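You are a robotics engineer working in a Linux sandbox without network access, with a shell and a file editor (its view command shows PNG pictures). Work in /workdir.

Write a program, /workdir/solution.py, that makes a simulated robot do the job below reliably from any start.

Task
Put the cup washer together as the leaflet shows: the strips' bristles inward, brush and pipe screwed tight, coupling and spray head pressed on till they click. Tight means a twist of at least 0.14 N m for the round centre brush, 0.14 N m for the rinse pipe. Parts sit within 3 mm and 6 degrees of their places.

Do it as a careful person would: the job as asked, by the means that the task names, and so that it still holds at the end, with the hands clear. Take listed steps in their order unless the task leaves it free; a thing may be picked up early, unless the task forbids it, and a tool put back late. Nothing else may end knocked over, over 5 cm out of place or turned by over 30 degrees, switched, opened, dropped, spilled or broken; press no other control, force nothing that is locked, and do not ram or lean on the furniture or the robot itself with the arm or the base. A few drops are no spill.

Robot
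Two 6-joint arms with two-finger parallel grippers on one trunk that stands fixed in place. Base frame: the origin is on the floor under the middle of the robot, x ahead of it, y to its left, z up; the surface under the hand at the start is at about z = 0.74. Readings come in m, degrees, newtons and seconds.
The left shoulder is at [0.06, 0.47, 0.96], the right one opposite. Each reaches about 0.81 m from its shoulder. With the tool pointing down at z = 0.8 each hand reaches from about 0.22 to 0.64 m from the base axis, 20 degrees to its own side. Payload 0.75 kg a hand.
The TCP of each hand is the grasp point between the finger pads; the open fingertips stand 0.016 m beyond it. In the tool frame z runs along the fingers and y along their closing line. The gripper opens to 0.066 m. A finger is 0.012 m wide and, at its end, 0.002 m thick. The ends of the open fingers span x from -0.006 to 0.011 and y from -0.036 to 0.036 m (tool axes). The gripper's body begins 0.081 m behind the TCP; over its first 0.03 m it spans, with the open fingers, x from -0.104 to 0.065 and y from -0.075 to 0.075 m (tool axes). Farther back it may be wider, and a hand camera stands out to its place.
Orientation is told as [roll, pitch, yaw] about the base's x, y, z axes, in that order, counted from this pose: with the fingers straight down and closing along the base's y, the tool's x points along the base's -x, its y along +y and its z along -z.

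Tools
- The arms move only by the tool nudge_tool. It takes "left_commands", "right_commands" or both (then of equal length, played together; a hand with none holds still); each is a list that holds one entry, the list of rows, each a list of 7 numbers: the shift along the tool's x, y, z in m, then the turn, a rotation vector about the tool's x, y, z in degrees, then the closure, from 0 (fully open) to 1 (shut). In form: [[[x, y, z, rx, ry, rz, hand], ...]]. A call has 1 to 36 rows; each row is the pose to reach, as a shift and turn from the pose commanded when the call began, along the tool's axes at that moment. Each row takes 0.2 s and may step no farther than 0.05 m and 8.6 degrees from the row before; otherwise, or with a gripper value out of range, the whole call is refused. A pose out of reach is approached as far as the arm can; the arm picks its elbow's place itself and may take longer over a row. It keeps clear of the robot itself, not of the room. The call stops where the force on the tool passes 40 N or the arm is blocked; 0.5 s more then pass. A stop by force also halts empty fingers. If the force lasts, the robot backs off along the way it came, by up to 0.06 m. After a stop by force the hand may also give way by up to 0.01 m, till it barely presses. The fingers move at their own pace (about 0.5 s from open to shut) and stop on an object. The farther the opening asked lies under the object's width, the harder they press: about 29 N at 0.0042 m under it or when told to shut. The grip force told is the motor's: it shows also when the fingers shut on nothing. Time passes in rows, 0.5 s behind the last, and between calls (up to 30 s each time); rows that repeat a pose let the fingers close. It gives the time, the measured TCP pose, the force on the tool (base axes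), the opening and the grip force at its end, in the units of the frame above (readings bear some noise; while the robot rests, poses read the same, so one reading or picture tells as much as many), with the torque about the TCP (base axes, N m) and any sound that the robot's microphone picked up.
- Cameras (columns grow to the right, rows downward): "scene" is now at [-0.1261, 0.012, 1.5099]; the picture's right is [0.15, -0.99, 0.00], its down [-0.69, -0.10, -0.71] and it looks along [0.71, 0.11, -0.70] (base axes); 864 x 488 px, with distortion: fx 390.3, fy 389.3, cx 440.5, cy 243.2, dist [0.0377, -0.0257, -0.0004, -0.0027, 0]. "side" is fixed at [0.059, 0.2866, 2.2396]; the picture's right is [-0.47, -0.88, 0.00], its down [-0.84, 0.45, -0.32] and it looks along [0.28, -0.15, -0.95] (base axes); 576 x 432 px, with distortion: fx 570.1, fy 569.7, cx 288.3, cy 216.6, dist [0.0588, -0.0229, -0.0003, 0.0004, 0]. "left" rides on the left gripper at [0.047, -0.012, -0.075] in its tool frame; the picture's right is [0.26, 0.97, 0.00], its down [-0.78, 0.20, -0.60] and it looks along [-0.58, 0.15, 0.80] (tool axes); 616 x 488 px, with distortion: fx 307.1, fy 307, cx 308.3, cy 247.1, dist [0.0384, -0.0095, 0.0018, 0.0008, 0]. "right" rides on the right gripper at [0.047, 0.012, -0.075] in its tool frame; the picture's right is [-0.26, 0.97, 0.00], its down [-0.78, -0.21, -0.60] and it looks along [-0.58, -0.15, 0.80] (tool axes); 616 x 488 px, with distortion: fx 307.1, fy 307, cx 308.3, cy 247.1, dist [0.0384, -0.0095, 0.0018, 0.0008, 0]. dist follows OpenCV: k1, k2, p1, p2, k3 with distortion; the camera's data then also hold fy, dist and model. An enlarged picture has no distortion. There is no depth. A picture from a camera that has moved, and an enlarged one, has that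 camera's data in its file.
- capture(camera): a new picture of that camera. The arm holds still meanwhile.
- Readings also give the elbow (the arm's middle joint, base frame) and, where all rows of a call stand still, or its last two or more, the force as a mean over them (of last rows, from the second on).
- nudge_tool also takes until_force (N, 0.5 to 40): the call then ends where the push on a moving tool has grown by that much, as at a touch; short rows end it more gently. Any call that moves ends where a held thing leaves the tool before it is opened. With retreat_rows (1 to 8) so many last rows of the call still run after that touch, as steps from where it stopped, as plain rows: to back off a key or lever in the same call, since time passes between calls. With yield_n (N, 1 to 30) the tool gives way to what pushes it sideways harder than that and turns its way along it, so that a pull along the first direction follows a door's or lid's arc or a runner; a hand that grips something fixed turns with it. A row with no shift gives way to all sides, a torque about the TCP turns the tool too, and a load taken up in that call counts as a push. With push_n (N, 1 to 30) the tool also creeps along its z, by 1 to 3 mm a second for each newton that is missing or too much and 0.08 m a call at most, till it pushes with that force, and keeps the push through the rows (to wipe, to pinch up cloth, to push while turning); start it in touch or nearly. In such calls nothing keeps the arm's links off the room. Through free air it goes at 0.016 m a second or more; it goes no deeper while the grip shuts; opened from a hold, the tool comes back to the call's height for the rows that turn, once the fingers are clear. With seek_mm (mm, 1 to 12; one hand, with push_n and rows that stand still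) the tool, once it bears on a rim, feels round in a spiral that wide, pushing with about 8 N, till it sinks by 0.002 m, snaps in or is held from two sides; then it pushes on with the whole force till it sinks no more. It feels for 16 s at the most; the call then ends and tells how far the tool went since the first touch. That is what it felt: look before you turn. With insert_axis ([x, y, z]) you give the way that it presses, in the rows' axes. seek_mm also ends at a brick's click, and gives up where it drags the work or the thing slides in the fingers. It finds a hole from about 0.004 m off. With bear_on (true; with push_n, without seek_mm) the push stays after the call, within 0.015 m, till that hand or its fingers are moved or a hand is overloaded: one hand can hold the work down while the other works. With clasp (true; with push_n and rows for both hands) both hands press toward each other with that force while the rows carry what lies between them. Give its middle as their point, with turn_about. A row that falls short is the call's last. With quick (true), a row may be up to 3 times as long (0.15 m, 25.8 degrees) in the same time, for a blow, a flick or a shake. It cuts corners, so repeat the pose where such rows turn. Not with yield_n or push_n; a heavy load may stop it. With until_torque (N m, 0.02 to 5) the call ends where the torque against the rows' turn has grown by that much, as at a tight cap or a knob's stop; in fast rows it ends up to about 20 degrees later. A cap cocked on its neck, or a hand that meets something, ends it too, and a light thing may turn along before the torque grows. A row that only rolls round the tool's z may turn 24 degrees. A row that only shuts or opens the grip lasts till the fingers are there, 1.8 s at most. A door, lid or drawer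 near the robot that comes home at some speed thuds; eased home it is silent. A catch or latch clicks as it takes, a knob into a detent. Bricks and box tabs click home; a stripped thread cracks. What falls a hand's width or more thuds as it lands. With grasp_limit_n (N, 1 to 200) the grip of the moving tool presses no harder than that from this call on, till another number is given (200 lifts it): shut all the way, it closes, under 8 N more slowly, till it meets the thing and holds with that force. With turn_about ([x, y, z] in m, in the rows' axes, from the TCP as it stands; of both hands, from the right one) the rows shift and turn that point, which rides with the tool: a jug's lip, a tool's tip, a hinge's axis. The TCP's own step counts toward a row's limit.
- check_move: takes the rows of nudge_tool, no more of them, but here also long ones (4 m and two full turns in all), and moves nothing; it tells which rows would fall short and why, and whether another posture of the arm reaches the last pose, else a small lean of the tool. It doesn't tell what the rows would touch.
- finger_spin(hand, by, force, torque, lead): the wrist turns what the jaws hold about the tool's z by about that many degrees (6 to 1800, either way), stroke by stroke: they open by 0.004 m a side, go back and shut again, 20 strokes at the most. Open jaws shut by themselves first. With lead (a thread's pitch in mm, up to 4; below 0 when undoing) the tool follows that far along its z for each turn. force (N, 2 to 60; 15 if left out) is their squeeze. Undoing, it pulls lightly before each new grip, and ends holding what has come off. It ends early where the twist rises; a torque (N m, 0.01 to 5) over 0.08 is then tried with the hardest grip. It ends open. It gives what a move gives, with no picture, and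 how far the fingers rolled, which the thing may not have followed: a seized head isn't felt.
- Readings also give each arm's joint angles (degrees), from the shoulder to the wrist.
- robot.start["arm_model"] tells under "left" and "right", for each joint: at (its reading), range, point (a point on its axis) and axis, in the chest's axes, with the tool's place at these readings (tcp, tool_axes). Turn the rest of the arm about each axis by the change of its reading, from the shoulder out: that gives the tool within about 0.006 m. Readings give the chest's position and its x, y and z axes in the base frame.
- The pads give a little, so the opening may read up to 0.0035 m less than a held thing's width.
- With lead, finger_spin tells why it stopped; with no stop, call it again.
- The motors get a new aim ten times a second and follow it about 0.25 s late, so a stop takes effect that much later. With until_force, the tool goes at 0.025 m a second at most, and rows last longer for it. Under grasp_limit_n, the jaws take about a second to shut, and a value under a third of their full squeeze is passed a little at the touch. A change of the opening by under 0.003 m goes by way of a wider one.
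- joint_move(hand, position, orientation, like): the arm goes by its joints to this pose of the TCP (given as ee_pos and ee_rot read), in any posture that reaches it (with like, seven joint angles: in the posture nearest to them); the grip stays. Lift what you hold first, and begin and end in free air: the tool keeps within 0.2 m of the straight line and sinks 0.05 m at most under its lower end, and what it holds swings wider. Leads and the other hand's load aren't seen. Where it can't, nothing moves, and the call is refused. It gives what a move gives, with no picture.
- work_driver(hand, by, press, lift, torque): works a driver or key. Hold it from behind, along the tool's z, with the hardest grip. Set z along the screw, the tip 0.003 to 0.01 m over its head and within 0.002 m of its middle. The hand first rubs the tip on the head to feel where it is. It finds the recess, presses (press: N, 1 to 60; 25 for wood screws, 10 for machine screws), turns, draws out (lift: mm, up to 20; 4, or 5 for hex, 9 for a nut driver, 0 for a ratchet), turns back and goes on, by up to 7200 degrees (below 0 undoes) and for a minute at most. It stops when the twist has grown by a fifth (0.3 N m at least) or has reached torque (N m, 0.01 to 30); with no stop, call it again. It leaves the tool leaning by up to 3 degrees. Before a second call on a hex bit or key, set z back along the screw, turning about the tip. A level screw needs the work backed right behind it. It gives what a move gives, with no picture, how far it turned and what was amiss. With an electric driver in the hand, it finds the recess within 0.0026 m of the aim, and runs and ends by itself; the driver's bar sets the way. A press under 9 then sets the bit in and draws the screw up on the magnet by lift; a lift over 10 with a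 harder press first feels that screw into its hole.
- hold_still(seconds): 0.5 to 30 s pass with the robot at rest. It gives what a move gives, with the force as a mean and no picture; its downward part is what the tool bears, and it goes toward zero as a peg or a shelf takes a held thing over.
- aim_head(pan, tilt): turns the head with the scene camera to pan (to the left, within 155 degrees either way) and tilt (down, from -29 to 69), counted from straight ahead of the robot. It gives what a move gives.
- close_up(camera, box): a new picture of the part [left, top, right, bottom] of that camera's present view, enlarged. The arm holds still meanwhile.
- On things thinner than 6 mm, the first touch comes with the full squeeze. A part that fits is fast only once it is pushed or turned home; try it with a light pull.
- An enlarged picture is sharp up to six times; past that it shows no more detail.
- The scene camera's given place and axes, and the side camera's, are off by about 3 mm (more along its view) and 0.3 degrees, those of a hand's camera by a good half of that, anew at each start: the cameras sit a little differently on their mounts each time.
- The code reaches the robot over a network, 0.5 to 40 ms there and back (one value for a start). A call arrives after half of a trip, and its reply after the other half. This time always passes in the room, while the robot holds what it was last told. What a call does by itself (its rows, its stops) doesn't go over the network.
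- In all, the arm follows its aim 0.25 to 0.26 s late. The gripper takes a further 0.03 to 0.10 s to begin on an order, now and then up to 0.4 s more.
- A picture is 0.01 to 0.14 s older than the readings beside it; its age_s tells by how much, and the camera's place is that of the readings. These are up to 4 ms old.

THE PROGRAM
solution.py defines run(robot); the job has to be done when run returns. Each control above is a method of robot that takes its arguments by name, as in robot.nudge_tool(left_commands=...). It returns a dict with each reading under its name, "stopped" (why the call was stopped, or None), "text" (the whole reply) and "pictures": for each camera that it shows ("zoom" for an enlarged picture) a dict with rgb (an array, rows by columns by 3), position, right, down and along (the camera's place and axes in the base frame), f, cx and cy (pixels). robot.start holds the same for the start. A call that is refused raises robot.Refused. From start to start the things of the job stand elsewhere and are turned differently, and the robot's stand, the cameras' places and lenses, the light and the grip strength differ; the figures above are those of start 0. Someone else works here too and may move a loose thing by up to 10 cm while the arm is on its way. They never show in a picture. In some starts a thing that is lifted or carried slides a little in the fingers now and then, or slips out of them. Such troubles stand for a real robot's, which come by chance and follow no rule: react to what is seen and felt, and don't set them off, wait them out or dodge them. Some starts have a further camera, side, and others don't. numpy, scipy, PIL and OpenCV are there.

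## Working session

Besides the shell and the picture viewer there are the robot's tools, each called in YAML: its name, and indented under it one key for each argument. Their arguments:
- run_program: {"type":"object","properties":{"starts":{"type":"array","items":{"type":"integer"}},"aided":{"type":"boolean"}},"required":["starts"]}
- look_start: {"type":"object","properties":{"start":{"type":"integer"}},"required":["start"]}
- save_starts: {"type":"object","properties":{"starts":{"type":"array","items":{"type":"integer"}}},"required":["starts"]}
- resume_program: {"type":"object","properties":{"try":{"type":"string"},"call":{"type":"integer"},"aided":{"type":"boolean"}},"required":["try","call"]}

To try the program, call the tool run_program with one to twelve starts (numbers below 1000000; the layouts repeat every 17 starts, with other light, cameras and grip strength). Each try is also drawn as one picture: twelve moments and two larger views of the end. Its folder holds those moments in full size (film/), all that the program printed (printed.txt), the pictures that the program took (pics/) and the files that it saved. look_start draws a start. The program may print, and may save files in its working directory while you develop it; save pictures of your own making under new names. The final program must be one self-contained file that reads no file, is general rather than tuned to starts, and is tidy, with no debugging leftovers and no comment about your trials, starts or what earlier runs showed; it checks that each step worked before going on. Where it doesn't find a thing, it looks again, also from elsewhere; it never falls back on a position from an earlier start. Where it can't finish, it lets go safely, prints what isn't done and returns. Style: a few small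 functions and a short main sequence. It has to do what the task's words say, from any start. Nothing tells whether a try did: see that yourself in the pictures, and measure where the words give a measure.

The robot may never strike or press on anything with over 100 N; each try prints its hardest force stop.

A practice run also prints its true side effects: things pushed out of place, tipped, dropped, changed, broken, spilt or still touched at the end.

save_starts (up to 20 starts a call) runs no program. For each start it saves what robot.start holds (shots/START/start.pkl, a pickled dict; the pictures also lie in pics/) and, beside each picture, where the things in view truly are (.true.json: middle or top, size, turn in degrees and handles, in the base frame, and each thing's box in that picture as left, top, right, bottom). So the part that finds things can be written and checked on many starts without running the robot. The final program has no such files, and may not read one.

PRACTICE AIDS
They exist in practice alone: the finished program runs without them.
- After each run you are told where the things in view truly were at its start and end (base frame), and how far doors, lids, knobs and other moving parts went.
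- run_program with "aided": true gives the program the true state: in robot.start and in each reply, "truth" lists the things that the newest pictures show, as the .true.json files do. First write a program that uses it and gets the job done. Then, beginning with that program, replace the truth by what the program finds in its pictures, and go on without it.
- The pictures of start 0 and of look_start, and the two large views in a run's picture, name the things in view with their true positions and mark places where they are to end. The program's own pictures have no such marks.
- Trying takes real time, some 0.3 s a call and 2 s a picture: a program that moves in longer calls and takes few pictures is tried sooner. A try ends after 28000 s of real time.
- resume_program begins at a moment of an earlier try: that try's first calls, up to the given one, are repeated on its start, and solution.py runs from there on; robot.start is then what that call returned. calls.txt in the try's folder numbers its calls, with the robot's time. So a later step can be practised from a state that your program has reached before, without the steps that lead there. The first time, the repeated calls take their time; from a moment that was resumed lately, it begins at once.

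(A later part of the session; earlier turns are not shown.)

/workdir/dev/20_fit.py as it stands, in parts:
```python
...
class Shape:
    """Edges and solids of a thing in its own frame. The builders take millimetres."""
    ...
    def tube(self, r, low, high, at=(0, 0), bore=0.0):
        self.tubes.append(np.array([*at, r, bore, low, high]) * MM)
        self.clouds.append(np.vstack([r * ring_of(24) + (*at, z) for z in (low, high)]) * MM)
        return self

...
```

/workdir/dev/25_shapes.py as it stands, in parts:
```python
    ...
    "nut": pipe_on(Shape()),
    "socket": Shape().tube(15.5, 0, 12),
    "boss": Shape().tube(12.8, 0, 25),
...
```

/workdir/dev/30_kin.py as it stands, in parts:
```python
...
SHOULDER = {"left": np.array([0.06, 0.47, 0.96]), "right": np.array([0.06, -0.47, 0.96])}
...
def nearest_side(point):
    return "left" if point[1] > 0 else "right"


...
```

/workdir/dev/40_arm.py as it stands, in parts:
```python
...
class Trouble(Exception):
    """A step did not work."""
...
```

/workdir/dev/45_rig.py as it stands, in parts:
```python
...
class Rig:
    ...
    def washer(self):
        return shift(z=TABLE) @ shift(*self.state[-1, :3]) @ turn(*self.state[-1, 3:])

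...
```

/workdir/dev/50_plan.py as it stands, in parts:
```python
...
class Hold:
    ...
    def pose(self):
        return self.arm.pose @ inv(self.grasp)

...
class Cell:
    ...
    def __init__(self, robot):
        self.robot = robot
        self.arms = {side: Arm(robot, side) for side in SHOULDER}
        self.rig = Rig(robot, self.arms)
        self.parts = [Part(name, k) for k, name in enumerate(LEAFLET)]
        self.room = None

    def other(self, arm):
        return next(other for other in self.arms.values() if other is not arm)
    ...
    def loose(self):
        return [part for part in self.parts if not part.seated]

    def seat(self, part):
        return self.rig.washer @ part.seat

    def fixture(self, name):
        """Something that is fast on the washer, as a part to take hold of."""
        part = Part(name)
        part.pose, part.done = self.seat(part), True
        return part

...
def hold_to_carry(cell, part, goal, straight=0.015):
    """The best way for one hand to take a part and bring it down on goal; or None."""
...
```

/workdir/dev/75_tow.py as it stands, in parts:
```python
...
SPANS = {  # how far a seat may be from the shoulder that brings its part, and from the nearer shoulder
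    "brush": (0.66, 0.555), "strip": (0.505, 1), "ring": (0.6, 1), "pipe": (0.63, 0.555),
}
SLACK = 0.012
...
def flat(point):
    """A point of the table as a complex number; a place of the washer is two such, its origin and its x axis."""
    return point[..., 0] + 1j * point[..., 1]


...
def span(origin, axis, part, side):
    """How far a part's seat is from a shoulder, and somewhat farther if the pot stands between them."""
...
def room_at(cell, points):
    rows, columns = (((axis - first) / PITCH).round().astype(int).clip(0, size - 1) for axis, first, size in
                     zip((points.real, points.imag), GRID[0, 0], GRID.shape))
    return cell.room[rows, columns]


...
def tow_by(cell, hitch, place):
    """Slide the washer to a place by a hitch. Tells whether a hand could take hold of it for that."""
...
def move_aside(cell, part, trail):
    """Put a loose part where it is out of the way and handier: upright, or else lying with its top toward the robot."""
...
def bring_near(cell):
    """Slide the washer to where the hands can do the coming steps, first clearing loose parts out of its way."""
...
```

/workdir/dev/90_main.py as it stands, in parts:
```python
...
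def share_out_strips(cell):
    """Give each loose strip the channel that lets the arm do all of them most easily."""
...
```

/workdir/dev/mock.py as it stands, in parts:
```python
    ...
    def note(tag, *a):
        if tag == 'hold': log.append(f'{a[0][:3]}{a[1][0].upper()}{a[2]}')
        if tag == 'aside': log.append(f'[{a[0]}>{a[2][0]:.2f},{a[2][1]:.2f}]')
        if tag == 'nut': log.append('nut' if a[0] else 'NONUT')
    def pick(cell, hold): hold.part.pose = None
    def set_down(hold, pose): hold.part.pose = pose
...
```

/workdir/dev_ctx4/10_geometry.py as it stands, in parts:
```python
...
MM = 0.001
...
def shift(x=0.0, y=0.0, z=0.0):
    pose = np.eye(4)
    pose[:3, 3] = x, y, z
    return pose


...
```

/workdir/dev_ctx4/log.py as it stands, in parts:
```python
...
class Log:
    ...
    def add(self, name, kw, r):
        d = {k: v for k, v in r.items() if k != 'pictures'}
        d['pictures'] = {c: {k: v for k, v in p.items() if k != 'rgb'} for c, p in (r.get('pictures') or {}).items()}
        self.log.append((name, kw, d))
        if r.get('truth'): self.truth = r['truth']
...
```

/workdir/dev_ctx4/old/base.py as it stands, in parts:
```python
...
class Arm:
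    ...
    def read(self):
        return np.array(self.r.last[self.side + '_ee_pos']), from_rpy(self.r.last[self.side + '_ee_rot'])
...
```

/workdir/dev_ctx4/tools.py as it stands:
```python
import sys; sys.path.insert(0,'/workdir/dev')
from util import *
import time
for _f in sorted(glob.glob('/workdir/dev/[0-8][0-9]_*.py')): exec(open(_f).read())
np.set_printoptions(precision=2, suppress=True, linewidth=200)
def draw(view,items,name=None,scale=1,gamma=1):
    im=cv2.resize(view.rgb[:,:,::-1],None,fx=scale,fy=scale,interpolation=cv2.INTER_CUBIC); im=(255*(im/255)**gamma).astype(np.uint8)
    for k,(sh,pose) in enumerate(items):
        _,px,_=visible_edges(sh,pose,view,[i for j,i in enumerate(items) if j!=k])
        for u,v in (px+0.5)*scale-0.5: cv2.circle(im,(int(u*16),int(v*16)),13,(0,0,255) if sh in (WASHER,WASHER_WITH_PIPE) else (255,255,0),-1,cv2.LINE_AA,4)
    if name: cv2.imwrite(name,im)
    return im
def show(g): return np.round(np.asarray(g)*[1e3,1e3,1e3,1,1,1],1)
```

```bash
cd /workdir; cat dev/70_fasten.py dev/75_tow.py dev/90_main.py
```

```text
# ---------------------------------------------------------------- pressing and screwing

CLICKING, THREADED = ("coupling", "head"), ("brush", "pipe")
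TWIST = 0.28  # N m at which the fingers are to slip on a tight part
ROLL = 150


def press_home(hold):
    """Press the held part down, harder each time, till it clicks or the hand strays. Tells whether it clicked."""
    arm, start = hold.arm, hold.arm.pose
    for force in (8, 13, 18, 23):
        strayed = gap(start, arm.pose)
        if arm.clicked or norm(strayed[:2]) > 0.004 or norm(strayed[3:]) > 3:
            break
        arm.press(force)
        note("pressed", force, gap(start, arm.pose), arm.clicked)
    return arm.clicked


def holds_fast(hold):
    """Try the held part with a light pull."""
    arm = hold.arm
    arm.relax()
    start = arm.pose
    arm.press(-5, -0.002)
    fast = arm.pose[2, 3] - start[2, 3] < 0.003
    note("pulled", gap(start, arm.pose))
    slide(arm, start)
    return fast


def click(cell, part):
    """Take a seated part afresh, as upright as may be, and press it on."""
    hold = hold_to_move(cell, part)
    if not hold:
        raise Trouble(f"the {part.name} is out of reach")
    take(cell, hold)
    part.seated = press_home(hold) or holds_fast(hold)
    let_go(hold)
    if not part.seated:
        raise Trouble(f"the {part.name} does not click")


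def hold_upright(cell, part):
    """A hold along a seated part's axis, with the wrist rolled back for a long stroke."""
    side, grasp = nearest_side(part.pose[:3, 3]), pinch(part.kind.tips * MM * UP, 0, 0) @ shift(x=0.003)
    start = forward(side, np.r_[inverse(side, part.pose @ grasp)[:5], -ROLL])
    if norm(gap(start, part.pose @ grasp)[:3]) > 0.001 or leeway(side, shift(z=0.01) @ start) < 0:
        raise Trouble(f"the {part.name} is out of reach for screwing")
    part.pose = start @ inv(grasp)
    return Hold(cell.arms[side], part, grasp, part.kind.width * MM, np.eye(4))


def screw(cell, part):
    """Turn a seated part by strokes of the wrist till two in a row meet its stop, and see that it has gone down."""
    hold = hold_upright(cell, part)
    arm, squeeze, stops = hold.arm, 2 * TWIST / hold.width, []
    take(cell, hold, squeeze)
    start = arm.pose
    while True:
        arm.send([np.r_[arm.aim[:5], ROLL]], until_torque=0.1)
        note("stroke", round(arm.read[5]), gap(start, arm.pose)[:3] * 1e3, arm.width, arm.reply[arm.side + "_moment"], bool(arm.reply["stopped"]))
        stops.append(bool(arm.reply["stopped"]))
        if stops[-2:] == [True, True] or len(stops) == 8:
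            break
        arm.grip(hold.width + GAPE / 2)
        arm.follow([inverse(arm.side, start)])
        if norm(gap(arm.pose, start)[:3]) > 0.0015:
            arm.settle(start, 0.0015)
        arm.grip(0, squeeze)
    let_go(hold)
    if not inspect(cell, part, shift(z=-part.kind.home * MM) @ part.seat, (arm.side, "scene")):
        raise Trouble(f"the {part.name} is not screwed down")
    park(arm)


def tighten_nut(cell):
    """The pipe is too thin for a firm twist: turn it by its nut till the fingers slip."""
    nut = cell.fixture("nut")
    motion = twist(np.r_[0, 0, 0, 0, 0, -30], nut.pose[:3, 3])
    hold = hold_to_move(cell, nut, motion)
    note("nut", hold is not None)
    if hold:
        take(cell, hold, 2 * TWIST / hold.width)
        hold.arm.line(twist(np.r_[0, 0, 0, 0, 0, -30], nut.pose[:3, 3]) @ hold.arm.pose, push=NO_PUSH)
        note("turned", hold.arm.reply[hold.arm.side + "_moment"])
        let_go(hold)


def fasten(cell, part):
    park_both(cell)
    part.pose = cell.seat(part)
    if part.name in THREADED:
        screw(cell, part)
    else:
        click(cell, part)
    if part.name == "pipe":
        tighten_nut(cell)


# ---------------------------------------------------------------- sliding the washer within reach

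SPANS = {  # how far a seat may be from the shoulder that brings its part, and from the nearer shoulder
    "brush": (0.66, 0.555), "strip": (0.505, 1), "ring": (0.6, 1), "pipe": (0.63, 0.555),
}
SLACK = 0.012
HALF_PLATE = 0.148 + 0.08j
DRAG_CENTRE, GYRATION = -0.01, 0.11  # of the friction under the washer
WAYS = 0.02 * np.exp(2j * np.pi * np.arange(24) / 24)
OUTLINE = np.concatenate([np.linspace(a, b, 7, endpoint=False) for a, b in itertools.pairwise(
    (HALF_PLATE, -HALF_PLATE.conjugate(), -HALF_PLATE, HALF_PLATE.conjugate(), HALF_PLATE))])


def flat(point):
    """A point of the table as a complex number; a place of the washer is two such, its origin and its x axis."""
    return point[..., 0] + 1j * point[..., 1]


def plate_gap(origin, axis, points):
    local = (points - origin) / axis
    return np.hypot((abs(local.real) - HALF_PLATE.real).clip(0), (abs(local.imag) - HALF_PLATE.imag).clip(0))


def span(origin, axis, part, side):
    """How far a part's seat is from a shoulder, and somewhat farther if the pot stands between them."""
    seat, pot = flat(part.seat[:3, 3]), complex(*POT) * MM
    way = (flat(SHOULDER[side]) - origin) / axis - seat
    if abs(seat - pot) < 0.06:
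        return abs(way + seat - pot)
    return abs(way) + 0.08 * np.clip(2 * np.cos(np.angle(way / (pot - seat))) - 0.8, 0, 1)


def hardship(cell, origin, axis):
    """How badly places of the washer suit the next step and, less so, the later ones."""
    total, later = 0, False
    for part in {part.name: part for part in cell.parts if not part.done}.values():
        spans = {side: span(origin, axis, part, side) for side in SHOULDER}
        bring, work = SPANS.get(part.name, (1, 0.585))
        over = (np.minimum(*spans.values()) - work).clip(0)
        if part.pose is not None and not part.seated:
            over = np.maximum(over, spans[nearest_side(part.pose[:3, 3])] - bring)
        total, later = total + (2 * over + 0.25 * (over > SLACK)) * (1 if later else 4), True
    return total


@dataclass
class Tow:
    """A series of pulls on the washer."""
    score: float
    effort: float
    trail: list  # the washer's places along the way
    legs: list  # the hitch of each pull and the place where it ends
    struck: np.ndarray  # which of the loose parts stand in the way


def room_at(cell, points):
    rows, columns = (((axis - first) / PITCH).round().astype(int).clip(0, size - 1) for axis, first, size in
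                     zip((points.real, points.imag), GRID[0, 0], GRID.shape))
    return cell.room[rows, columns]


def pulls(origin, axis, hitch):
    """The places, step by step, of the washer as it trails a hitch that is pulled in each of the ways."""
    places = [(origin + 0 * WAYS, axis + 0 * WAYS)]
    for _ in range(6):
        origin, axis = places[-1]
        lever = axis * (hitch - DRAG_CENTRE)
        turned = axis * np.exp(1j * (lever.conj() * WAYS).imag / (GYRATION ** 2 + abs(lever) ** 2))
        places.append((origin + WAYS + (axis - turned) * hitch, turned))
    return np.swapaxes(places, 0, 1)


def longer_tows(cell, tow, hitch, parts):
    """The tows that add one pull by this hitch."""
    origins, axes = pulls(*tow.trail[-1], flat(hitch.seat[:3, 3]))
    room = room_at(cell, origins[..., None] + axes[..., None] * OUTLINE)
    reach = np.min([np.maximum.accumulate(span(origins, axes, hitch, side)) for side in SHOULDER], 0)
    able = np.logical_and.accumulate((room >= np.minimum(room[0] - 0.003, 0.018).clip(min(room[0].min(), 0.008))).all(-1)) & (reach < 0.7)
    gaps = plate_gap(origins[..., None], axes[..., None], flat(np.array([part.pose[:3, 3] for part in parts]).reshape(-1, 3)))
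    needs = np.minimum(np.array([part.radius + 0.022 for part in parts]), gaps[0] - 0.002)
    struck = np.logical_or.accumulate(gaps < needs) | tow.struck
    efforts = tow.effort + 0.08 + 0.02 * np.arange(len(origins))[:, None] + (reach - 0.6).clip(0)
    scores = efforts + struck @ np.array([5 if part.kind.stand else 0.1 + part.radius for part in parts]) + hardship(cell, origins, axes)
    for step, way in np.argwhere(able[1:]) + (1, 0):
        trail = list(zip(origins[1:step + 1, way], axes[1:step + 1, way]))
        yield Tow(scores[step, way], efforts[step, way], tow.trail + trail, tow.legs + [(hitch, trail[-1])], struck[step, way])


def hitches(cell):
    """What the washer can be pulled by, with the parts that are on it by now."""
    seated, done = {part.name for part in cell.parts if part.seated}, {part.name for part in cell.parts if part.done}
    names = [hitch for hitch, cover in (("socket", "cage"), ("boss", "pipe"), ("nipple", "coupling")) if cover not in seated]
    return [cell.fixture(name) for name in names + ["coupling"] * ("coupling" in done)]


def plan_tow(cell, parts, barred):
    """The best tow, by a beam search; it does not begin with a barred hitch, and has no legs if none is worth it."""
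    place = flat(cell.rig.washer[:3, 3]), flat(cell.rig.washer[:3, 0])
    best = Tow(hardship(cell, *place), 0, [place], [], np.zeros(len(parts), bool))
    beam, usable = [best], hitches(cell)
    for _ in range(5):
        tows = [longer for tow in beam if tow.effort + 0.1 < best.score for hitch in usable
                if tow.legs or hitch.name not in barred for longer in longer_tows(cell, tow, hitch, parts)]
        distinct = {}
        for tow in sorted(tows, key=lambda tow: tow.score):
            origin, axis = tow.trail[-1]
            distinct.setdefault((round(origin.real / 0.03), round(origin.imag / 0.03), round(np.angle(axis) / 0.2)), tow)
        beam = list(distinct.values())[:80]
        best = min([best, *beam[:1]], key=lambda tow: tow.score)
    return best


def drag(arm, motion):
    """Lead the hand through a level motion in short stretches, pulling as hard as it takes to keep up."""
    start = arm.pose
    way = gap(start, motion @ start)
    count, force = int(norm(way[:3]) / 0.021) + 1, 8 * unit(way[:3])
    for stretch in range(1, count + 4):
        goal = twist(way * min(stretch / count, 1), start[:3, 3]) @ start
        arm.line(goal, 0.007, force + 2 * UP)
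        short = (goal - arm.pose)[:3, 3] * (1, 1, 0)
        note("dragged", gap(goal, arm.pose), force, arm.width)
        if stretch >= count and short @ unit(way[:3]) < 0.005 or arm.width < 0.005:
            return
        force = force + 250 * short
        force *= min(25 / norm(force), 1)


def tow_by(cell, hitch, place):
    """Slide the washer to a place by a hitch. Tells whether a hand could take hold of it for that."""
    origin, axis = place
    goal = shift(origin.real, origin.imag, cell.rig.washer[2, 3]) @ turn(z=np.angle(axis, deg=True))
    motion = goal @ inv(cell.rig.washer)
    hold = hold_to_move(cell, hitch, motion)
    if hold:
        take(cell, hold)
        drag(hold.arm, motion)
        cell.rig.place_washer(goal)
        let_go(hold)
        park(hold.arm)
        find_washer(cell)
        note("towed", gap(goal, cell.rig.washer))
    return bool(hold)


def free_places(cell, part, resting, trail):
    """Poses for a part on the open table, clear of the washer's trail, that suit both its taker and its mounter."""
    corners = part.shape.corners(resting)
    middle, spots = flat(corners.mean(0)), flat(GRID[::3, ::3]).ravel()
    radius = abs(flat(corners) - middle).max()
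    gaps = [room_at(cell, spots) + 0.015, *(plate_gap(*place, spots) for place in trail)]
    gaps += [abs(spots[:, None] - flat(other.shape.corners(other.pose))).min(1) for other in cell.loose()
             if other is not part and other.pose is not None]
    spare, (origin, axis) = np.min(gaps, 0) - radius - 0.028, trail[-1]
    mounter = min(SHOULDER, key=lambda side: span(origin, axis, part, side))
    taker, mounter = (abs(spots - flat(SHOULDER[side])) for side in (nearest_side(part.pose[:3, 3]), mounter))
    cost = 2 * (taker - 0.56).clip(0) + 4 * (mounter - 0.55).clip(0) - 2 * spare.clip(None, 0.03)
    cost = np.where((spare > 0) & (np.minimum(taker, mounter) > 0.27), cost + 0.3 * abs(spots - flat(part.pose[:3, 3])), np.inf)
    for _ in range(5):
        if cost.min() < np.inf:
            best = spots[cost.argmin()]
            cost[abs(spots - best) < 0.05] = np.inf
            yield shift((best - middle).real, (best - middle).imag, TABLE) @ resting


def move_aside(cell, part, trail):
    """Put a loose part where it is out of the way and handier: upright, or else lying with its top toward the robot."""
    outward = bearing(part.pose[:3, 3] - SHOULDER[nearest_side(part.pose[:3, 3])])
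    lying = [turn(z=outward + 180 * (pose[0, 2] > 0)) @ pose for pose, *_ in restings(part, True)[1:]]
    for resting in [np.eye(4)] * (part.name not in ("strip", "brush")) + lying[:1] * int(part.lying):
        for goal in free_places(cell, part, resting, trail):
            if hold := hold_to_carry(cell, part, goal):
                note("aside", part.name, hold.arm.side, goal[:2, 3])
                pick(cell, hold)
                return set_down(hold, goal @ hold.spin)
    raise Trouble(f"no hand can move the {part.name}")


def bring_near(cell):
    """Slide the washer to where the hands can do the coming steps, first clearing loose parts out of its way."""
    barred = set()
    for _ in range(16):
        parts = [part for part in cell.loose() if part.pose is not None]
        tow = plan_tow(cell, parts, barred)
        note("plan", round(tow.score, 2), [hitch.name for hitch, _ in tow.legs], len(tow.trail), [p.name for p, s in zip(parts, tow.struck) if s])
        if not tow.legs:
            return
        if tow.struck.any():
            move_aside(cell, parts[tow.struck.argmax()], tow.trail)
        elif tow_by(cell, *tow.legs[0]):
            barred.clear()
        else:
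            barred.add(tow.legs[0][0].name)


# ---------------------------------------------------------------- the job

ATTEMPTS = 5


def share_out_strips(cell):
    """Give each loose strip the channel that lets the arm do all of them most easily."""
    strips = [part for part in cell.loose() if part.name == "strip" and part.pose is not None]

    def ease(strip, seat):
        side, grasps = nearest_side(strip.pose[:3, 3]), np.array([grasp for grasp, *_ in strip.grasps()])
        ends = (strip.pose, shift(z=0.035) @ strip.pose, cell.rig.washer @ seat, shift(z=0.135) @ cell.rig.washer @ seat)
        return np.min([leeway(side, end @ grasps) for end in ends], 0).max()

    seats = [strip.seat for strip in strips]
    table = np.array([[ease(strip, seat) for seat in seats] for strip in strips])
    order = max(itertools.permutations(range(len(strips))), key=lambda order: sorted(table[range(len(strips)), order]))
    for strip, channel in zip(strips, order):
        strip.seat = seats[channel]


def fetch(cell, part):
    """Pick a part up so that the same hand can seat it; where none can, set it down handier first."""
    if part.pose is None:
        raise Trouble(f"the {part.name} is not seen")
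    bring_near(cell)
    if part.name == "strip":
        share_out_strips(cell)
    for _ in range(3):
        if hold := hold_to_carry(cell, part, cell.seat(part), (part.kind.mouth + part.kind.shaft + 12) * MM):
            note("hold", part.name, hold.arm.side, round(np.degrees(np.arccos(-hold.grasp[2, 2]))), hold.width)
            pick(cell, hold)
            return hold
        move_aside(cell, part, [(flat(cell.rig.washer[:3, 3]), flat(cell.rig.washer[:3, 0]))])
    raise Trouble(f"no hand can bring the {part.name} to its seat")


def seat(cell, part):
    """Put a part in its seat, press it on if it is one that clicks, and see that it stays there."""
    hold, clicked = cell.held() or fetch(cell, part), False
    try:
        insert(cell, hold)
        clicked = part.name in CLICKING and press_home(hold)
    except Trouble:
        if hold.firm or norm((hold.pose - cell.seat(part))[:2, 3]) > 0.01:
            raise
    let_go(hold)
    cameras = (hold.arm.side, cell.other(hold.arm).side, "scene")
    if not clicked and not inspect(cell, part, part.seat @ hold.spin, cameras):
        raise Trouble(f"the {part.name} does not sit in its place")
    part.seated, part.done = True, clicked or not part.kind.home


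def mount(cell, part):
    """One step of the leaflet."""
    note("STEP", part.name)
    find_washer(cell)
    if not part.seated:
        seat(cell, part)
    if not part.done:
        fasten(cell, part)
    park_both(cell)
    part.seat, part.done = shift(z=-part.kind.home * MM) @ part.seat, True
    if part.name == "pipe":
        cell.rig.shape = WASHER_WITH_PIPE


def clear_hands(cell, keep=lambda part: False):
    """Take both hands home; a part that is still held goes back where it came from, unless it is to be kept."""
    for arm in cell.arms.values():
        arm.relax()
        if not (arm.hold and arm.hold.firm):
            arm.hold = None
            arm.grip(max(arm.width + GAPE / 2, 0.02) if arm.closure == 1 else arm.width)
    park_both(cell)
    hold = cell.held()
    if hold and not keep(hold.part):
        set_down(hold, hold.origin)
    for arm in cell.arms.values():
        arm.reset(shift(z=0.04 * bool(arm.hold)) @ arm.home)


def set_up(cell):
    """Find the washer, calibrate both arms on it and find the parts."""
    for arm in cell.arms.values():
        arm.reset(arm.home)
    find_washer(cell)
    for arm in cell.arms.values():
        lookout(cell, arm, cell.rig.washer[:3, 3])
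    survey(cell)


def persist(cell, step, *arguments):
    """Do a step; after any trouble clear the hands, look round and try again. Tells whether it was done."""
    for attempt in range(ATTEMPTS):
        try:
            if attempt:
                clear_hands(cell, keep=lambda part: part.kind.stand and part in arguments)
                survey(cell, fallen=True)
            step(cell, *arguments)
            return True
        except (Trouble, cell.robot.Refused) as trouble:
            print("Trouble:", trouble)
    return False


def run(robot):
    cell = Cell(robot)
    if persist(cell, set_up) and all(persist(cell, mount, part) for part in cell.parts):
        print("The cup washer is put together.")
        return
    try:
        clear_hands(cell)
    except (Trouble, robot.Refused) as trouble:
        print("The hands could not be cleared:", trouble)
    print("Not done:", ", ".join(part.name for part in cell.parts if not part.done))
```

```bash
cd /workdir; cat dev/build.sh dev/log.py dev/tools.py dev/mock.py dev/shownotes.py dev/names.py
```

```text
#!/bin/bash
# build.sh [dev file...]: final modules, plus the log wrapper and an experiment if named
cd /workdir
if [ $# -gt 0 ]; then cat dev/[0-8][0-9]_*.py dev/log.py dev/begin.py "$@" > solution.py; else cat dev/[0-9][0-9]_*.py > solution.py; fi
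python3 dev/names.py && python3 -c "import solution" && wc -l solution.py


import pickle
class Log:
    def __init__(self, robot):
        self.robot, self.start, self.Refused, self.log = robot, robot.start, robot.Refused, []
        global LOG
        LOG = self
        self.truth = robot.start.get('truth')
        self.add('start', {}, robot.start)
    def add(self, name, kw, r):
        d = {k: v for k, v in r.items() if k != 'pictures'}
        d['pictures'] = {c: {k: v for k, v in p.items() if k != 'rgb'} for c, p in (r.get('pictures') or {}).items()}
        self.log.append((name, kw, d))
        if r.get('truth'): self.truth = r['truth']
    def __getattr__(self, name):
        def call(**kw):
            r = getattr(self.robot, name)(**kw)
            self.add(name, kw, r)
            return r
        return call
    def save(self):
        pickle.dump(self.log, open('log.pkl', 'wb')); pickle.dump(NOTES, open('notes.pkl', 'wb'))
    def true(self, name):
        return [t for t in self.truth if name in t['name']]
np.set_printoptions(precision=2, suppress=True, linewidth=200, formatter={'float': lambda x: f'{x:.3g}' if abs(x) < 100 else f'{x:.0f}'})

NOTES = []
def g6(g): return np.round(np.asarray(g) * [1e3, 1e3, 1e3, 1, 1, 1], 1)
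def note(tag, *a):
    n = len(LOG.log) - 1
    if a and isinstance(a[0], View):
        view, part, pose, share = a[:4]
        NOTES.append(dict(tag=tag, n=n, name=part.name, pipe=CELL.rig.shape is not WASHER, cam=view.pose, pose=pose, share=share, width=ARMS[view.name].width if view.name in ARMS else None, hand=view.hand and view.hand[1], extra=a[4:]))
        if tag == 'spot': print(n, ' spot', part.name, round(share, 2), g6(gap(part.pose, pose)))
        elif tag == 'held': print(n, ' held', round(share, 2), g6(gap(a[4], pose)), end='')
        elif tag == 'lock': print(' lock', round(share, 2), end='')
        elif tag == 'far': print(' |', view.name[0], round(share, 2), end='')
        elif tag == 'both': print('', round(share, 2), g6(gap(a[8], pose))[:3], end='')
        else: print(n, '', tag, part.name, round(share, 2))
    elif tag == '=':
        rel = inv(CELL.rig.washer @ a[0].seat) @ a[1]; print(' =', np.round(1e3 * rel[:3, 3], 1), np.degrees(rel[:2, 2]).round(1))
    else: print(n, '', tag, *[g6(x) if isinstance(x, np.ndarray) and x.shape == (6,) else x for x in a])
TRUE = {'cage': 'tablet cage', 'sieve': 'sieve', 'coupling': 'coupling', 'brush': 'centre brush', 'strip': 'brush strip', 'ring': 'pot ring', 'pipe': 'rinse pipe', 'sleeve': 'valve sleeve', 'rest': 'cup rest', 'head': 'spray head'}
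def true_poses(robot, name):
    ts = [t for t in robot.true(TRUE[name]) if 'holder' not in t['name']]
    return [shift(*t['centre'][:2], t['foot_top_z'][0]) @ turn(z=t['yaw'] - 90 * (name == 'strip')) @ shift(x=-0.009 * (name == 'strip')) for t in ts]
import sys; sys.path.insert(0,'/workdir/dev')
from util import *
import time
def note(*a): pass
for _f in sorted(glob.glob('/workdir/dev/[0-9][0-9]_*.py')): exec(compile(open(_f).read(), _f, 'exec'))
np.set_printoptions(precision=2, suppress=True, linewidth=200)
def draw(view,items,name=None,scale=1,gamma=1):
    im=cv2.resize(view.rgb[:,:,::-1],None,fx=scale,fy=scale,interpolation=cv2.INTER_CUBIC); im=(255*(im/255)**gamma).astype(np.uint8)
    for k,(sh,pose) in enumerate(items):
        _,px,_=visible_edges(sh,pose,view,[i for j,i in enumerate(items) if j!=k])
        for u,v in (px+0.5)*scale-0.5: cv2.circle(im,(int(u*16),int(v*16)),13,(0,0,255) if sh in (WASHER,WASHER_WITH_PIPE) else (255,255,0),-1,cv2.LINE_AA,4)
    if name: cv2.imwrite(name,im)
    return im
def show(g): return np.round(np.asarray(g)*[1e3,1e3,1e3,1,1,1],1)
from layouts import layout
TRUE = {'cage': 'tablet cage', 'sieve': 'sieve', 'coupling': 'coupling', 'brush': 'centre brush', 'strip': 'brush strip', 'ring': 'pot ring', 'pipe': 'rinse pipe', 'sleeve': 'valve sleeve', 'rest': 'cup rest', 'head': 'spray head'}
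def tposes(things, name):
    ts = [t for t in things if TRUE[name] in t['name'] and 'holder' not in t['name']]
    return [shift(*t['centre'][:2], t['foot_top_z'][0]) @ turn(z=t['yaw'] - 90 * (name == 'strip')) @ shift(x=-0.009 * (name == 'strip')) for t in ts]
def twasher(things):
    W = [t for t in things if 'cup washer' in t['name']][0]; return shift(*W['centre'][:2], TABLE) @ turn(z=W['yaw'])
def undist(p):
    K = np.array([[p['f'], 0, p['cx']], [0, p.get('fy', p['f']), p['cy']], [0, 0, 1]]); K2 = K.copy(); K2[1, 1] = p['f']
    return dict(p, rgb=cv2.undistort(p['rgb'], K, np.array(p['dist']), None, K2)) if p.get('dist') else p
class Stub:
    def __init__(self, n): self.start = pickle.load(open(f'/workdir/shots/{n}/start.pkl', 'rb'))
def pics_of(run):
    L=pickle.load(open(run+'/log.pkl','rb')); files=sorted(glob.glob(run+'/pics/*_zoom.png')); calls=[n for n,l in enumerate(L) if l[0]=='close_up']
    off=len(files)-len(calls)
    return L,dict(zip(calls,files[off:]))
def sheet(tiles, cols, name='view/a.png', width=1700):
    w=max(t.shape[1] for t in tiles); h=max(t.shape[0] for t in tiles); tiles=[np.pad(t,((0,h-t.shape[0]),(0,w-t.shape[1]),(0,0))) for t in tiles]; tiles+=[tiles[0]*0]*(-len(tiles)%cols)
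    M=np.vstack([np.hstack(tiles[i:i+cols]) for i in range(0,len(tiles),cols)]); s=min(1,width/M.shape[1]); cv2.imwrite(name,cv2.resize(M,None,fx=s,fy=s,interpolation=cv2.INTER_AREA))
# planning test on the true layouts: motions and vision are replaced
from tools import *
import tools
def room_for(n, cell, things):
    x, y = GRID[..., 0], GRID[..., 1]; front = 0.35 if n == 10 else 0.23
    bare = ((x > front) & (x < front + 0.52) & (y < 0.55) & (y > -0.36)).astype(np.uint8)
    S = [p.pose for p in cell.parts if p.name == 'strip']; mid = np.mean([p[:3, 3] for p in S], 0); b, p = [q.pose[:3, 3] for q in cell.parts if q.name in ('brush', 'pipe')]
    for shape, pose in [(Shape().box((-32, -103, 0), (32, 103, 34)), shift(*mid[:2], TABLE) @ turn(z=bearing(S[0][:3, 0])) @ shift(x=0.003)), (Shape().box((-82, -35, 0), (88, 35, 16)), shift(*(b + p)[:2] / 2, TABLE) @ turn(z=bearing(b - p)))] + [q.stand for q in cell.parts if q.stand]:
        bare[shape.distance(apply(inv(pose), GRID + MM * UP)) < 0] = 0
    return PITCH * cv2.distanceTransform(bare, cv2.DIST_L2, 5)
HID = {5: ('cage', 0.66, 0.19)}
def play(n, seed=0):
    rng = np.random.default_rng(seed); things = layout(n); cell = Cell(Stub(n)); cell.rig.place_washer(twasher(things)); log = []
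    for name in MARKS:
        for part, pose in zip([p for p in cell.parts if p.name == name], tposes(things, name)): place_found(part, pose)
    cell.room = room_for(n, cell, things); st = {'x': 0}
    def note(tag, *a):
        if tag == 'hold': log.append(f'{a[0][:3]}{a[1][0].upper()}{a[2]}')
        if tag == 'aside': log.append(f'[{a[0]}>{a[2][0]:.2f},{a[2][1]:.2f}]')
        if tag == 'nut': log.append('nut' if a[0] else 'NONUT')
    def pick(cell, hold): hold.part.pose = None
    def set_down(hold, pose): hold.part.pose = pose
    def take(cell, hold, limit=0): st['hold'] = hold
    def drag(arm, motion):
        h = st['hold']; g = gap(h.part.pose, motion @ h.part.pose); st['tow'] = h.part.pose[:3, 3]
        log.append(f'<{h.part.name}{arm.side[0].upper()}{np.degrees(np.arccos(-h.grasp[2, 2])):.0f} {norm(g[:3]) * 100:.0f}cm {g[5]:.0f}d>')
    def find_washer(cell):
        if 'tow' in st: cell.rig.place_washer(twist(rng.normal(size=6) * (0.003, 0.003, 0, 0, 0, 3), st.pop('tow')) @ cell.rig.washer)
    no = lambda *a, **k: None
    def screw(cell, part): hold_upright(cell, part)
    for arm in cell.arms.values(): arm.line = no
    vars(tools).update(note=note, pick=pick, set_down=set_down, take=take, drag=drag, find_washer=find_washer, screw=screw, let_go=no, park=no, insert=no, press_home=lambda h: True, inspect=lambda *a: True)
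    t0 = time.time()
    for part in cell.parts:
        if part.pose is None and part.name != 'strip': log.append(f'({part.name} unknown)'); part.seated = part.done = True; continue
        try: mount(cell, part)
        except Trouble as e: log.append(f'FAIL({e})'); part.seated = part.done = True
    W = cell.rig.washer; pot = apply(W, (-0.066, 0, 0))
    print(n, f'{time.time() - t0:.0f}s pot {pot[0]:.2f},{pot[1]:.2f} yaw {bearing(W[:3, 0]):.0f}:', ' '.join(log), flush=True)
if __name__ == '__main__':
    for n in sys.argv[1:]: play(int(n))
# shownotes.py run cols n1 n2 ... : overlays of the fits noted at those calls -> view/a.png
from tools import *
def pics_of(run):
    L=pickle.load(open(run+'/log.pkl','rb')); files=sorted(glob.glob(run+'/pics/*_zoom.png')); calls=[n for n,l in enumerate(L) if l[0]=='close_up']
    off=len(files)-len(calls)
    return L,dict(zip(calls,files[off:]))
def view_of(nt,files):
    v=View(load(files[nt['n']])); v.pose=nt['cam']
    if nt['hand'] is not None: v.hand=hand_shape(nt['width']),nt['hand']
    return v
if __name__=='__main__':
    run=glob.glob(f'runs/{sys.argv[1]}*')[0]; cols=int(sys.argv[2]); L,files=pics_of(run); N=pickle.load(open(run+'/notes.pkl','rb')); tiles=[]
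    for n in map(int,sys.argv[3:]):
        nts=[x for x in N if x['n']==n]
        if nts:
            nt=nts[-1]; v=view_of(nt,files); items=[(SHAPES[nt['name']],nt['pose'])]+([(WASHER_WITH_PIPE if nt.get('pipe') else WASHER,nt['extra'][0])] if nt['tag'] in('lock','far','both') else [])+([(hand_shape(nt['extra'][3]),nt['extra'][2])] if nt['tag'] in('far','both') else []); im=draw(v,items)
        else: im=cv2.imread(files[n])
        im=cv2.resize(im,(int(im.shape[1]*488/im.shape[0]),488))[:,:864]; cv2.putText(im,str(n),(5,18),0,0.6,(0,255,255),2); tiles.append(im)
    w=max(t.shape[1] for t in tiles); tiles=[np.pad(t,((0,0),(0,w-t.shape[1]),(0,0))) for t in tiles]; tiles+=[tiles[0]*0]*(-len(tiles)%cols)
    M=np.vstack([np.hstack(tiles[i:i+cols]) for i in range(0,len(tiles),cols)]); s=min(1,1700/M.shape[1]); cv2.imwrite('view/a.png',cv2.resize(M,None,fx=s,fy=s,interpolation=cv2.INTER_AREA))
import symtable, builtins, sys, re
src = open('/workdir/solution.py').read(); top = symtable.symtable(src, 's', 'exec')
known = {s.get_name() for s in top.get_symbols() if s.is_assigned() or s.is_imported() or s.is_namespace()} | set(dir(builtins))
def walk(t):
    yield t
    for c in t.get_children(): yield from walk(c)
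for t in walk(top): known |= {s.get_name() for s in t.get_symbols() if s.is_declared_global() and s.is_assigned()}
used = set()
for t in walk(top):
    for s in t.get_symbols():
        if s.is_global() and s.is_referenced():
            used.add(s.get_name())
            if s.get_name() not in known: print('UNDEFINED', s.get_name(), 'in', t.get_name())
if len(sys.argv) > 1: print('unused:', sorted(known - used - set(dir(builtins))))
```

```bash
cd /workdir; python3 - <<'E'
import re
p='dev/75_tow.py'; s=open(p).read()
s=s.replace('''    "brush": (0.66, 0.555), "strip": (0.505, 1), "ring": (0.6, 1), "pipe": (0.63, 0.555),
}''','''    "cage": (1, 0.65), "sieve": (1, 0.65), "coupling": (1, 0.61), "brush": (0.68, 0.555), "strip": (0.52, 1),
    "ring": (0.6, 1), "pipe": (0.63, 0.555), "sleeve": (1, 0.585), "rest": (1, 0.585), "head": (1, 0.585),
}''')
a=s.index('def hardship'); b=s.index('@dataclass\nclass Tow')
s=s[:a]+'''def overreach(part, origin, axis):
    """By how much places of the washer put a part's seat too far from the shoulders."""
    spans, (bring, work) = {side: span(origin, axis, part, side) for side in SHOULDER}, SPANS[part.name]
    over = np.minimum(*spans.values()) - work
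    if part.pose is not None and not part.seated:
        over = np.maximum(over, spans[nearest_side(part.pose[:3, 3])] - bring)
    return over


def hardship(cell, origin, axis):
    """How badly places of the washer suit the next step and, less so, the later ones."""
    steps = {part.name: part for part in cell.parts if not part.done}.values()
    overs = [(overreach(part, origin, axis) + cell.caution * (k == 0)).clip(0) for k, part in enumerate(steps)]
    return sum((2 * over + 0.25 * (over > SLACK / 2)) * (1 if k else 4) for k, over in enumerate(overs))


'''+s[b:]
s=s.replace('''    names = [hitch for hitch, cover in (("socket", "cage"), ("boss", "pipe"), ("nipple", "coupling")) if cover not in seated]
    return [cell.fixture(name) for name in names + ["coupling"] * ("coupling" in done)]''','''    usable = {"socket": True, "boss": "pipe" not in seated, "nipple": "coupling" not in seated, "coupling": "coupling" in done}
    return [cell.fixture(name) for name in usable if usable[name]]''')
s=s.replace('''def plan_tow(cell, parts, barred):
    """The best tow, by a beam search; it does not begin with a barred hitch, and has no legs if none is worth it."""
    place = flat(cell.rig.washer[:3, 3]), flat(cell.rig.washer[:3, 0])
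''','''def washer_place(cell):
    return flat(cell.rig.washer[:3, 3]), flat(cell.rig.washer[:3, 0])


def plan_tow(cell, parts, barred):
    """The best tow, by a beam search; it does not begin with a barred hitch, and has no legs if none is worth it."""
    place = washer_place(cell)
''')
s=s.replace("for _ in range(5):\n        tows","for _ in range(8):\n        tows")
s=s.replace('''    """Put a loose part where it is out of the way and handier: upright, or else lying with its top toward the robot."""
''','''    """Put a loose part out of the way and handier, upright or else with its top toward the robot. Tells whether a hand could."""
''')
s=s.replace('''                return set_down(hold, goal @ hold.spin)
    raise Trouble(f"no hand can move the {part.name}")''','''                set_down(hold, goal @ hold.spin)
                return True
    return False''')
a=s.index('def bring_near')
s=s[:a]+'''def bring_near(cell, part):
    """Slide the washer till the hands can reach a part's seat, first clearing loose parts out of its way."""
    barred = set()
    for _ in range(16):
        if overreach(part, *washer_place(cell)) + cell.caution < SLACK:
            return
        parts = [loose for loose in cell.loose() if loose.pose is not None]
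        tow = plan_tow(cell, parts, barred)
        note("plan", round(tow.score, 2), [hitch.name for hitch, _ in tow.legs], len(tow.trail), [p.name for p, s in zip(parts, tow.struck) if s])
        if not tow.legs:
            return
        if tow.struck.any():
            if not move_aside(cell, parts[tow.struck.argmax()], tow.trail):
                raise Trouble("a part is in the washer's way")
        elif tow_by(cell, *tow.legs[0]):
            barred.clear()
        else:
            barred.add(tow.legs[0][0].name)


'''
s=s.replace("room_at(cell, spots) + 0.015","room_at(cell, spots) + 0.008")
open(p,'w').write(s)
p='dev/90_main.py'; s=open(p).read()
a=s.index('    bring_near(cell)\n'); b=s.index('    raise Trouble(f"no hand can bring')
s=s[:a]+'''    for attempt in range(5):
        bring_near(cell, part)
        if part.name == "strip":
            share_out_strips(cell)
        if hold := hold_to_carry(cell, part, cell.seat(part), (part.kind.mouth + part.kind.shaft + 12) * MM):
            note("hold", part.name, hold.arm.side, round(np.degrees(np.arccos(-hold.grasp[2, 2]))), hold.width)
            pick(cell, hold)
            return hold
        if attempt % 2 or not move_aside(cell, part, [washer_place(cell)]):
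            cell.caution += 0.02
'''+s[b:]
s=s.replace('''    """Pick a part up so that the same hand can seat it; where none can, set it down handier first."""''','''    """Pick a part up so that the same hand can seat it; where none can, set it down handier or bring the washer nearer."""''')
s=s.replace('''    part.seat, part.done = shift(z=-part.kind.home * MM) @ part.seat, True
''','''    part.seat, part.done, cell.caution = shift(z=-part.kind.home * MM) @ part.seat, True, 0.0
''')
open(p,'w').write(s)
p='dev/50_plan.py'; s=open(p).read()
s=s.replace("        self.room = None\n","        self.room = None\n        self.caution = 0.0  # how much nearer than usual the washer is wanted for the present step\n")
open(p,'w').write(s)
p='dev/25_shapes.py'; s=open(p).read()
s=s.replace('"socket": Shape().tube(15.5, 0, 12)','"socket": Shape().tube(15.5, 0, 38)')
open(p,'w').write(s)
E
export OMP_NUM_THREADS=1 OPENBLAS_NUM_THREADS=1
(python3 dev/mock.py 0 1 2 3 4 5 6 7 8 > /tmp/m1.txt 2>&1 &) ; timeout 500 python3 dev/mock.py 10 15 9 11 12 13 14 16 > /tmp/m2.txt 2>&1; sleep 5; cat /tmp/m1.txt /tmp/m2.txt
```

```text
0 16s pot 0.47,0.16 yaw -146: cagL20 sieL30 couL0 <socketL20 2cm -1d> <bossL10 10cm -1d> bruR50 <couplingL0 12cm 15d> <couplingL10 2cm 5d> <socketL20 10cm 11d> strL20 strL20 strL5 strL5 rinL0 pipR20 nut sleR30 resR20 heaR20
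1 9s pot 0.38,0.06 yaw -101: cagL50 sieR0 couR20 <socketR20 10cm -20d> bruR30 <couplingR0 2cm 2d> strL15 strL30 strL25 strL35 rinL0 pipR0 nut sleR30 resR10 heaR20
2 42s pot 0.44,-0.04 yaw 128: [cage>0.28,0.16] [coupling>0.34,0.28] [head>0.27,-0.03] <bossL20 12cm 28d> cagL30 sieR30 couL0 <couplingL0 6cm 6d> bruR20 [ring>0.34,0.40] <bossL10 6cm -8d> <couplingL0 8cm -10d> strL5 strL15 strL5 strL20 rinL0 <couplingL0 10cm 12d> <bossL10 4cm 9d> pipR20 nut sleR30 resR40 heaL0
3 12s pot 0.42,0.11 yaw -115: cagR10 sieR10 [coupling>0.27,0.08] <socketR20 12cm -22d> couR10 bruR50 <socketR20 4cm -6d> strL15 strL5 strL20 strL5 rinL0 pipR0 nut sleL40 resR10 heaR0
4 9s pot 0.41,0.08 yaw -104: cagR10 sieR20 couR10 <socketR20 10cm -15d> bruR40 strL5 strL10 strL5 strL20 rinL0 pipR0 nut sleR40 resR10 heaR30
5 11s pot 0.41,0.09 yaw -97: cagL40 sieR0 [coupling>0.27,0.03] [head>0.27,-0.03] <socketR20 10cm -12d> couR10 bruR40 strL5 strL20 strL15 strL5 rinL0 pipR10 nut sleR40 resR10 heaR0
6 18s pot 0.41,0.09 yaw -102: cagR20 sieR10 [coupling>0.30,0.02] couR20 [sleeve>0.30,-0.28] [head>0.38,-0.29] <socketR30 10cm 2d> <socketR20 8cm 9d> <couplingR0 8cm 4d> bruR40 <couplingR0 2cm -3d> strL5 strL5 strL20 strL15 rinL0 pipR0 nut sleR30 resR10 heaR0
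7 16s pot 0.47,0.16 yaw -151: cagR40 sieL0 couR0 <socketL20 6cm 5d> <socketL20 8cm 9d> bruR50 [ring>0.40,0.36] <couplingL0 10cm 18d> <couplingL10 4cm 10d> <socketL20 8cm -1d> strL5 strL5 strL20 strL25 rinL0 pipR20 nut sleR30 resR30 heaR30
8 14s pot 0.38,0.12 yaw -82: cagL30 [coupling>0.27,-0.03] [rest>0.39,-0.20] <socketL20 12cm 3d> sieL20 couR10 bruR50 strL10 strL5 strL5 strL5 rinL0 pipR0 nut sleR30 resR10 heaR10
10 42s pot 0.46,-0.03 yaw -92: [cage>0.39,0.03] cagL20 [sieve>0.39,0.03] sieL10 couL20 <socketL30 10cm 22d> <couplingR20 8cm 20d> <socketL30 12cm 21d> <socketR20 4cm 8d> <socketR20 2cm 3d> <couplingR10 12cm 5d> <couplingR10 2cm 5d> <socketR20 2cm 1d> bruR50 <bossR20 2cm -2d> <bossR10 2cm 3d> [ring>0.46,0.44] <socketR20 4cm -5d> strL10 strL10 strL5 strL20 rinL0 <bossR20 8cm -5d> pipR20 nut <socketR40 2cm 1d> <couplingR10 2cm -3d> <couplingR10 4cm -3d> FAIL(no hand can bring the sleeve to its seat) [rest>0.65,-0.29] <couplingR10 4cm -3d> resR20 heaR0
15 15s pot 0.36,0.04 yaw -49: [cage>0.30,-0.14] [sieve>0.33,-0.22] [coupling>0.27,-0.05] <socketR30 10cm -22d> cagR10 sieR20 <bossR30 8cm -17d> <socketR20 4cm -9d> couR20 bruR30 strL15 strL20 strL20 strL25 rinL0 <socketR30 2cm 1d> pipR10 nut sleR40 resR10 heaR10
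9 9s pot 0.39,0.12 yaw -90: FAIL(no hand can bring the cage to its seat) sieR10 couL30 <socketR20 6cm -5d> bruR50 strL5 strL5 strL5 strL10 rinL0 pipR0 nut sleR30 resR10 heaR10
11 16s pot 0.48,0.10 yaw -174: [cage>0.28,0.02] cagL10 sieL0 couL0 <bossL10 8cm -7d> <bossL10 6cm 12d> bruR50 <bossL10 4cm -3d> <socketL10 6cm -0d> strL5 strL20 strL10 strL15 rinL0 <socketL30 6cm 8d> pipR20 NONUT sleR30 resR20 heaR20
12 20s pot 0.47,0.15 yaw -148: cagL40 sieR30 couL10 [sleeve>0.47,0.24] <socketL20 12cm 15d> <bossL10 4cm -0d> bruR50 [sleeve>0.51,0.34] <couplingR0 10cm 22d> <couplingR0 6cm 15d> <socketL20 8cm -8d> strL20 strL10 strL10 strL20 rinL0 pipR20 nut sleL30 resR20 heaR20
13 24s pot 0.38,-0.11 yaw 104: [cage>0.27,-0.16] <bossL30 12cm 23d> cagL40 [sieve>0.28,0.02] sieL20 [coupling>0.28,0.02] couL0 bruR20 <socketL30 8cm 12d> <bossL10 8cm 16d> strL20 strL5 strL10 strL5 rinL0 <couplingL0 12cm 6d> <bossL10 4cm 6d> pipR10 nut sleR30 resR10 heaR10
14 10s pot 0.41,0.11 yaw -99: cagR20 sieR0 [coupling>0.27,0.03] <socketR20 6cm -10d> couR10 <socketR20 4cm -2d> bruR50 strL15 strL10 strL10 strL30 rinL0 pipR0 nut sleR30 resR10 heaR10
16 11s pot 0.34,0.15 yaw -87: cagL0 sieR10 [coupling>0.34,-0.22] <nippleR30 4cm 4d> <socketL20 12cm -4d> couR10 bruL40 strL5 strL5 strL5 strL5 rinL0 pipR0 nut sleR30 resR10 heaR0
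```

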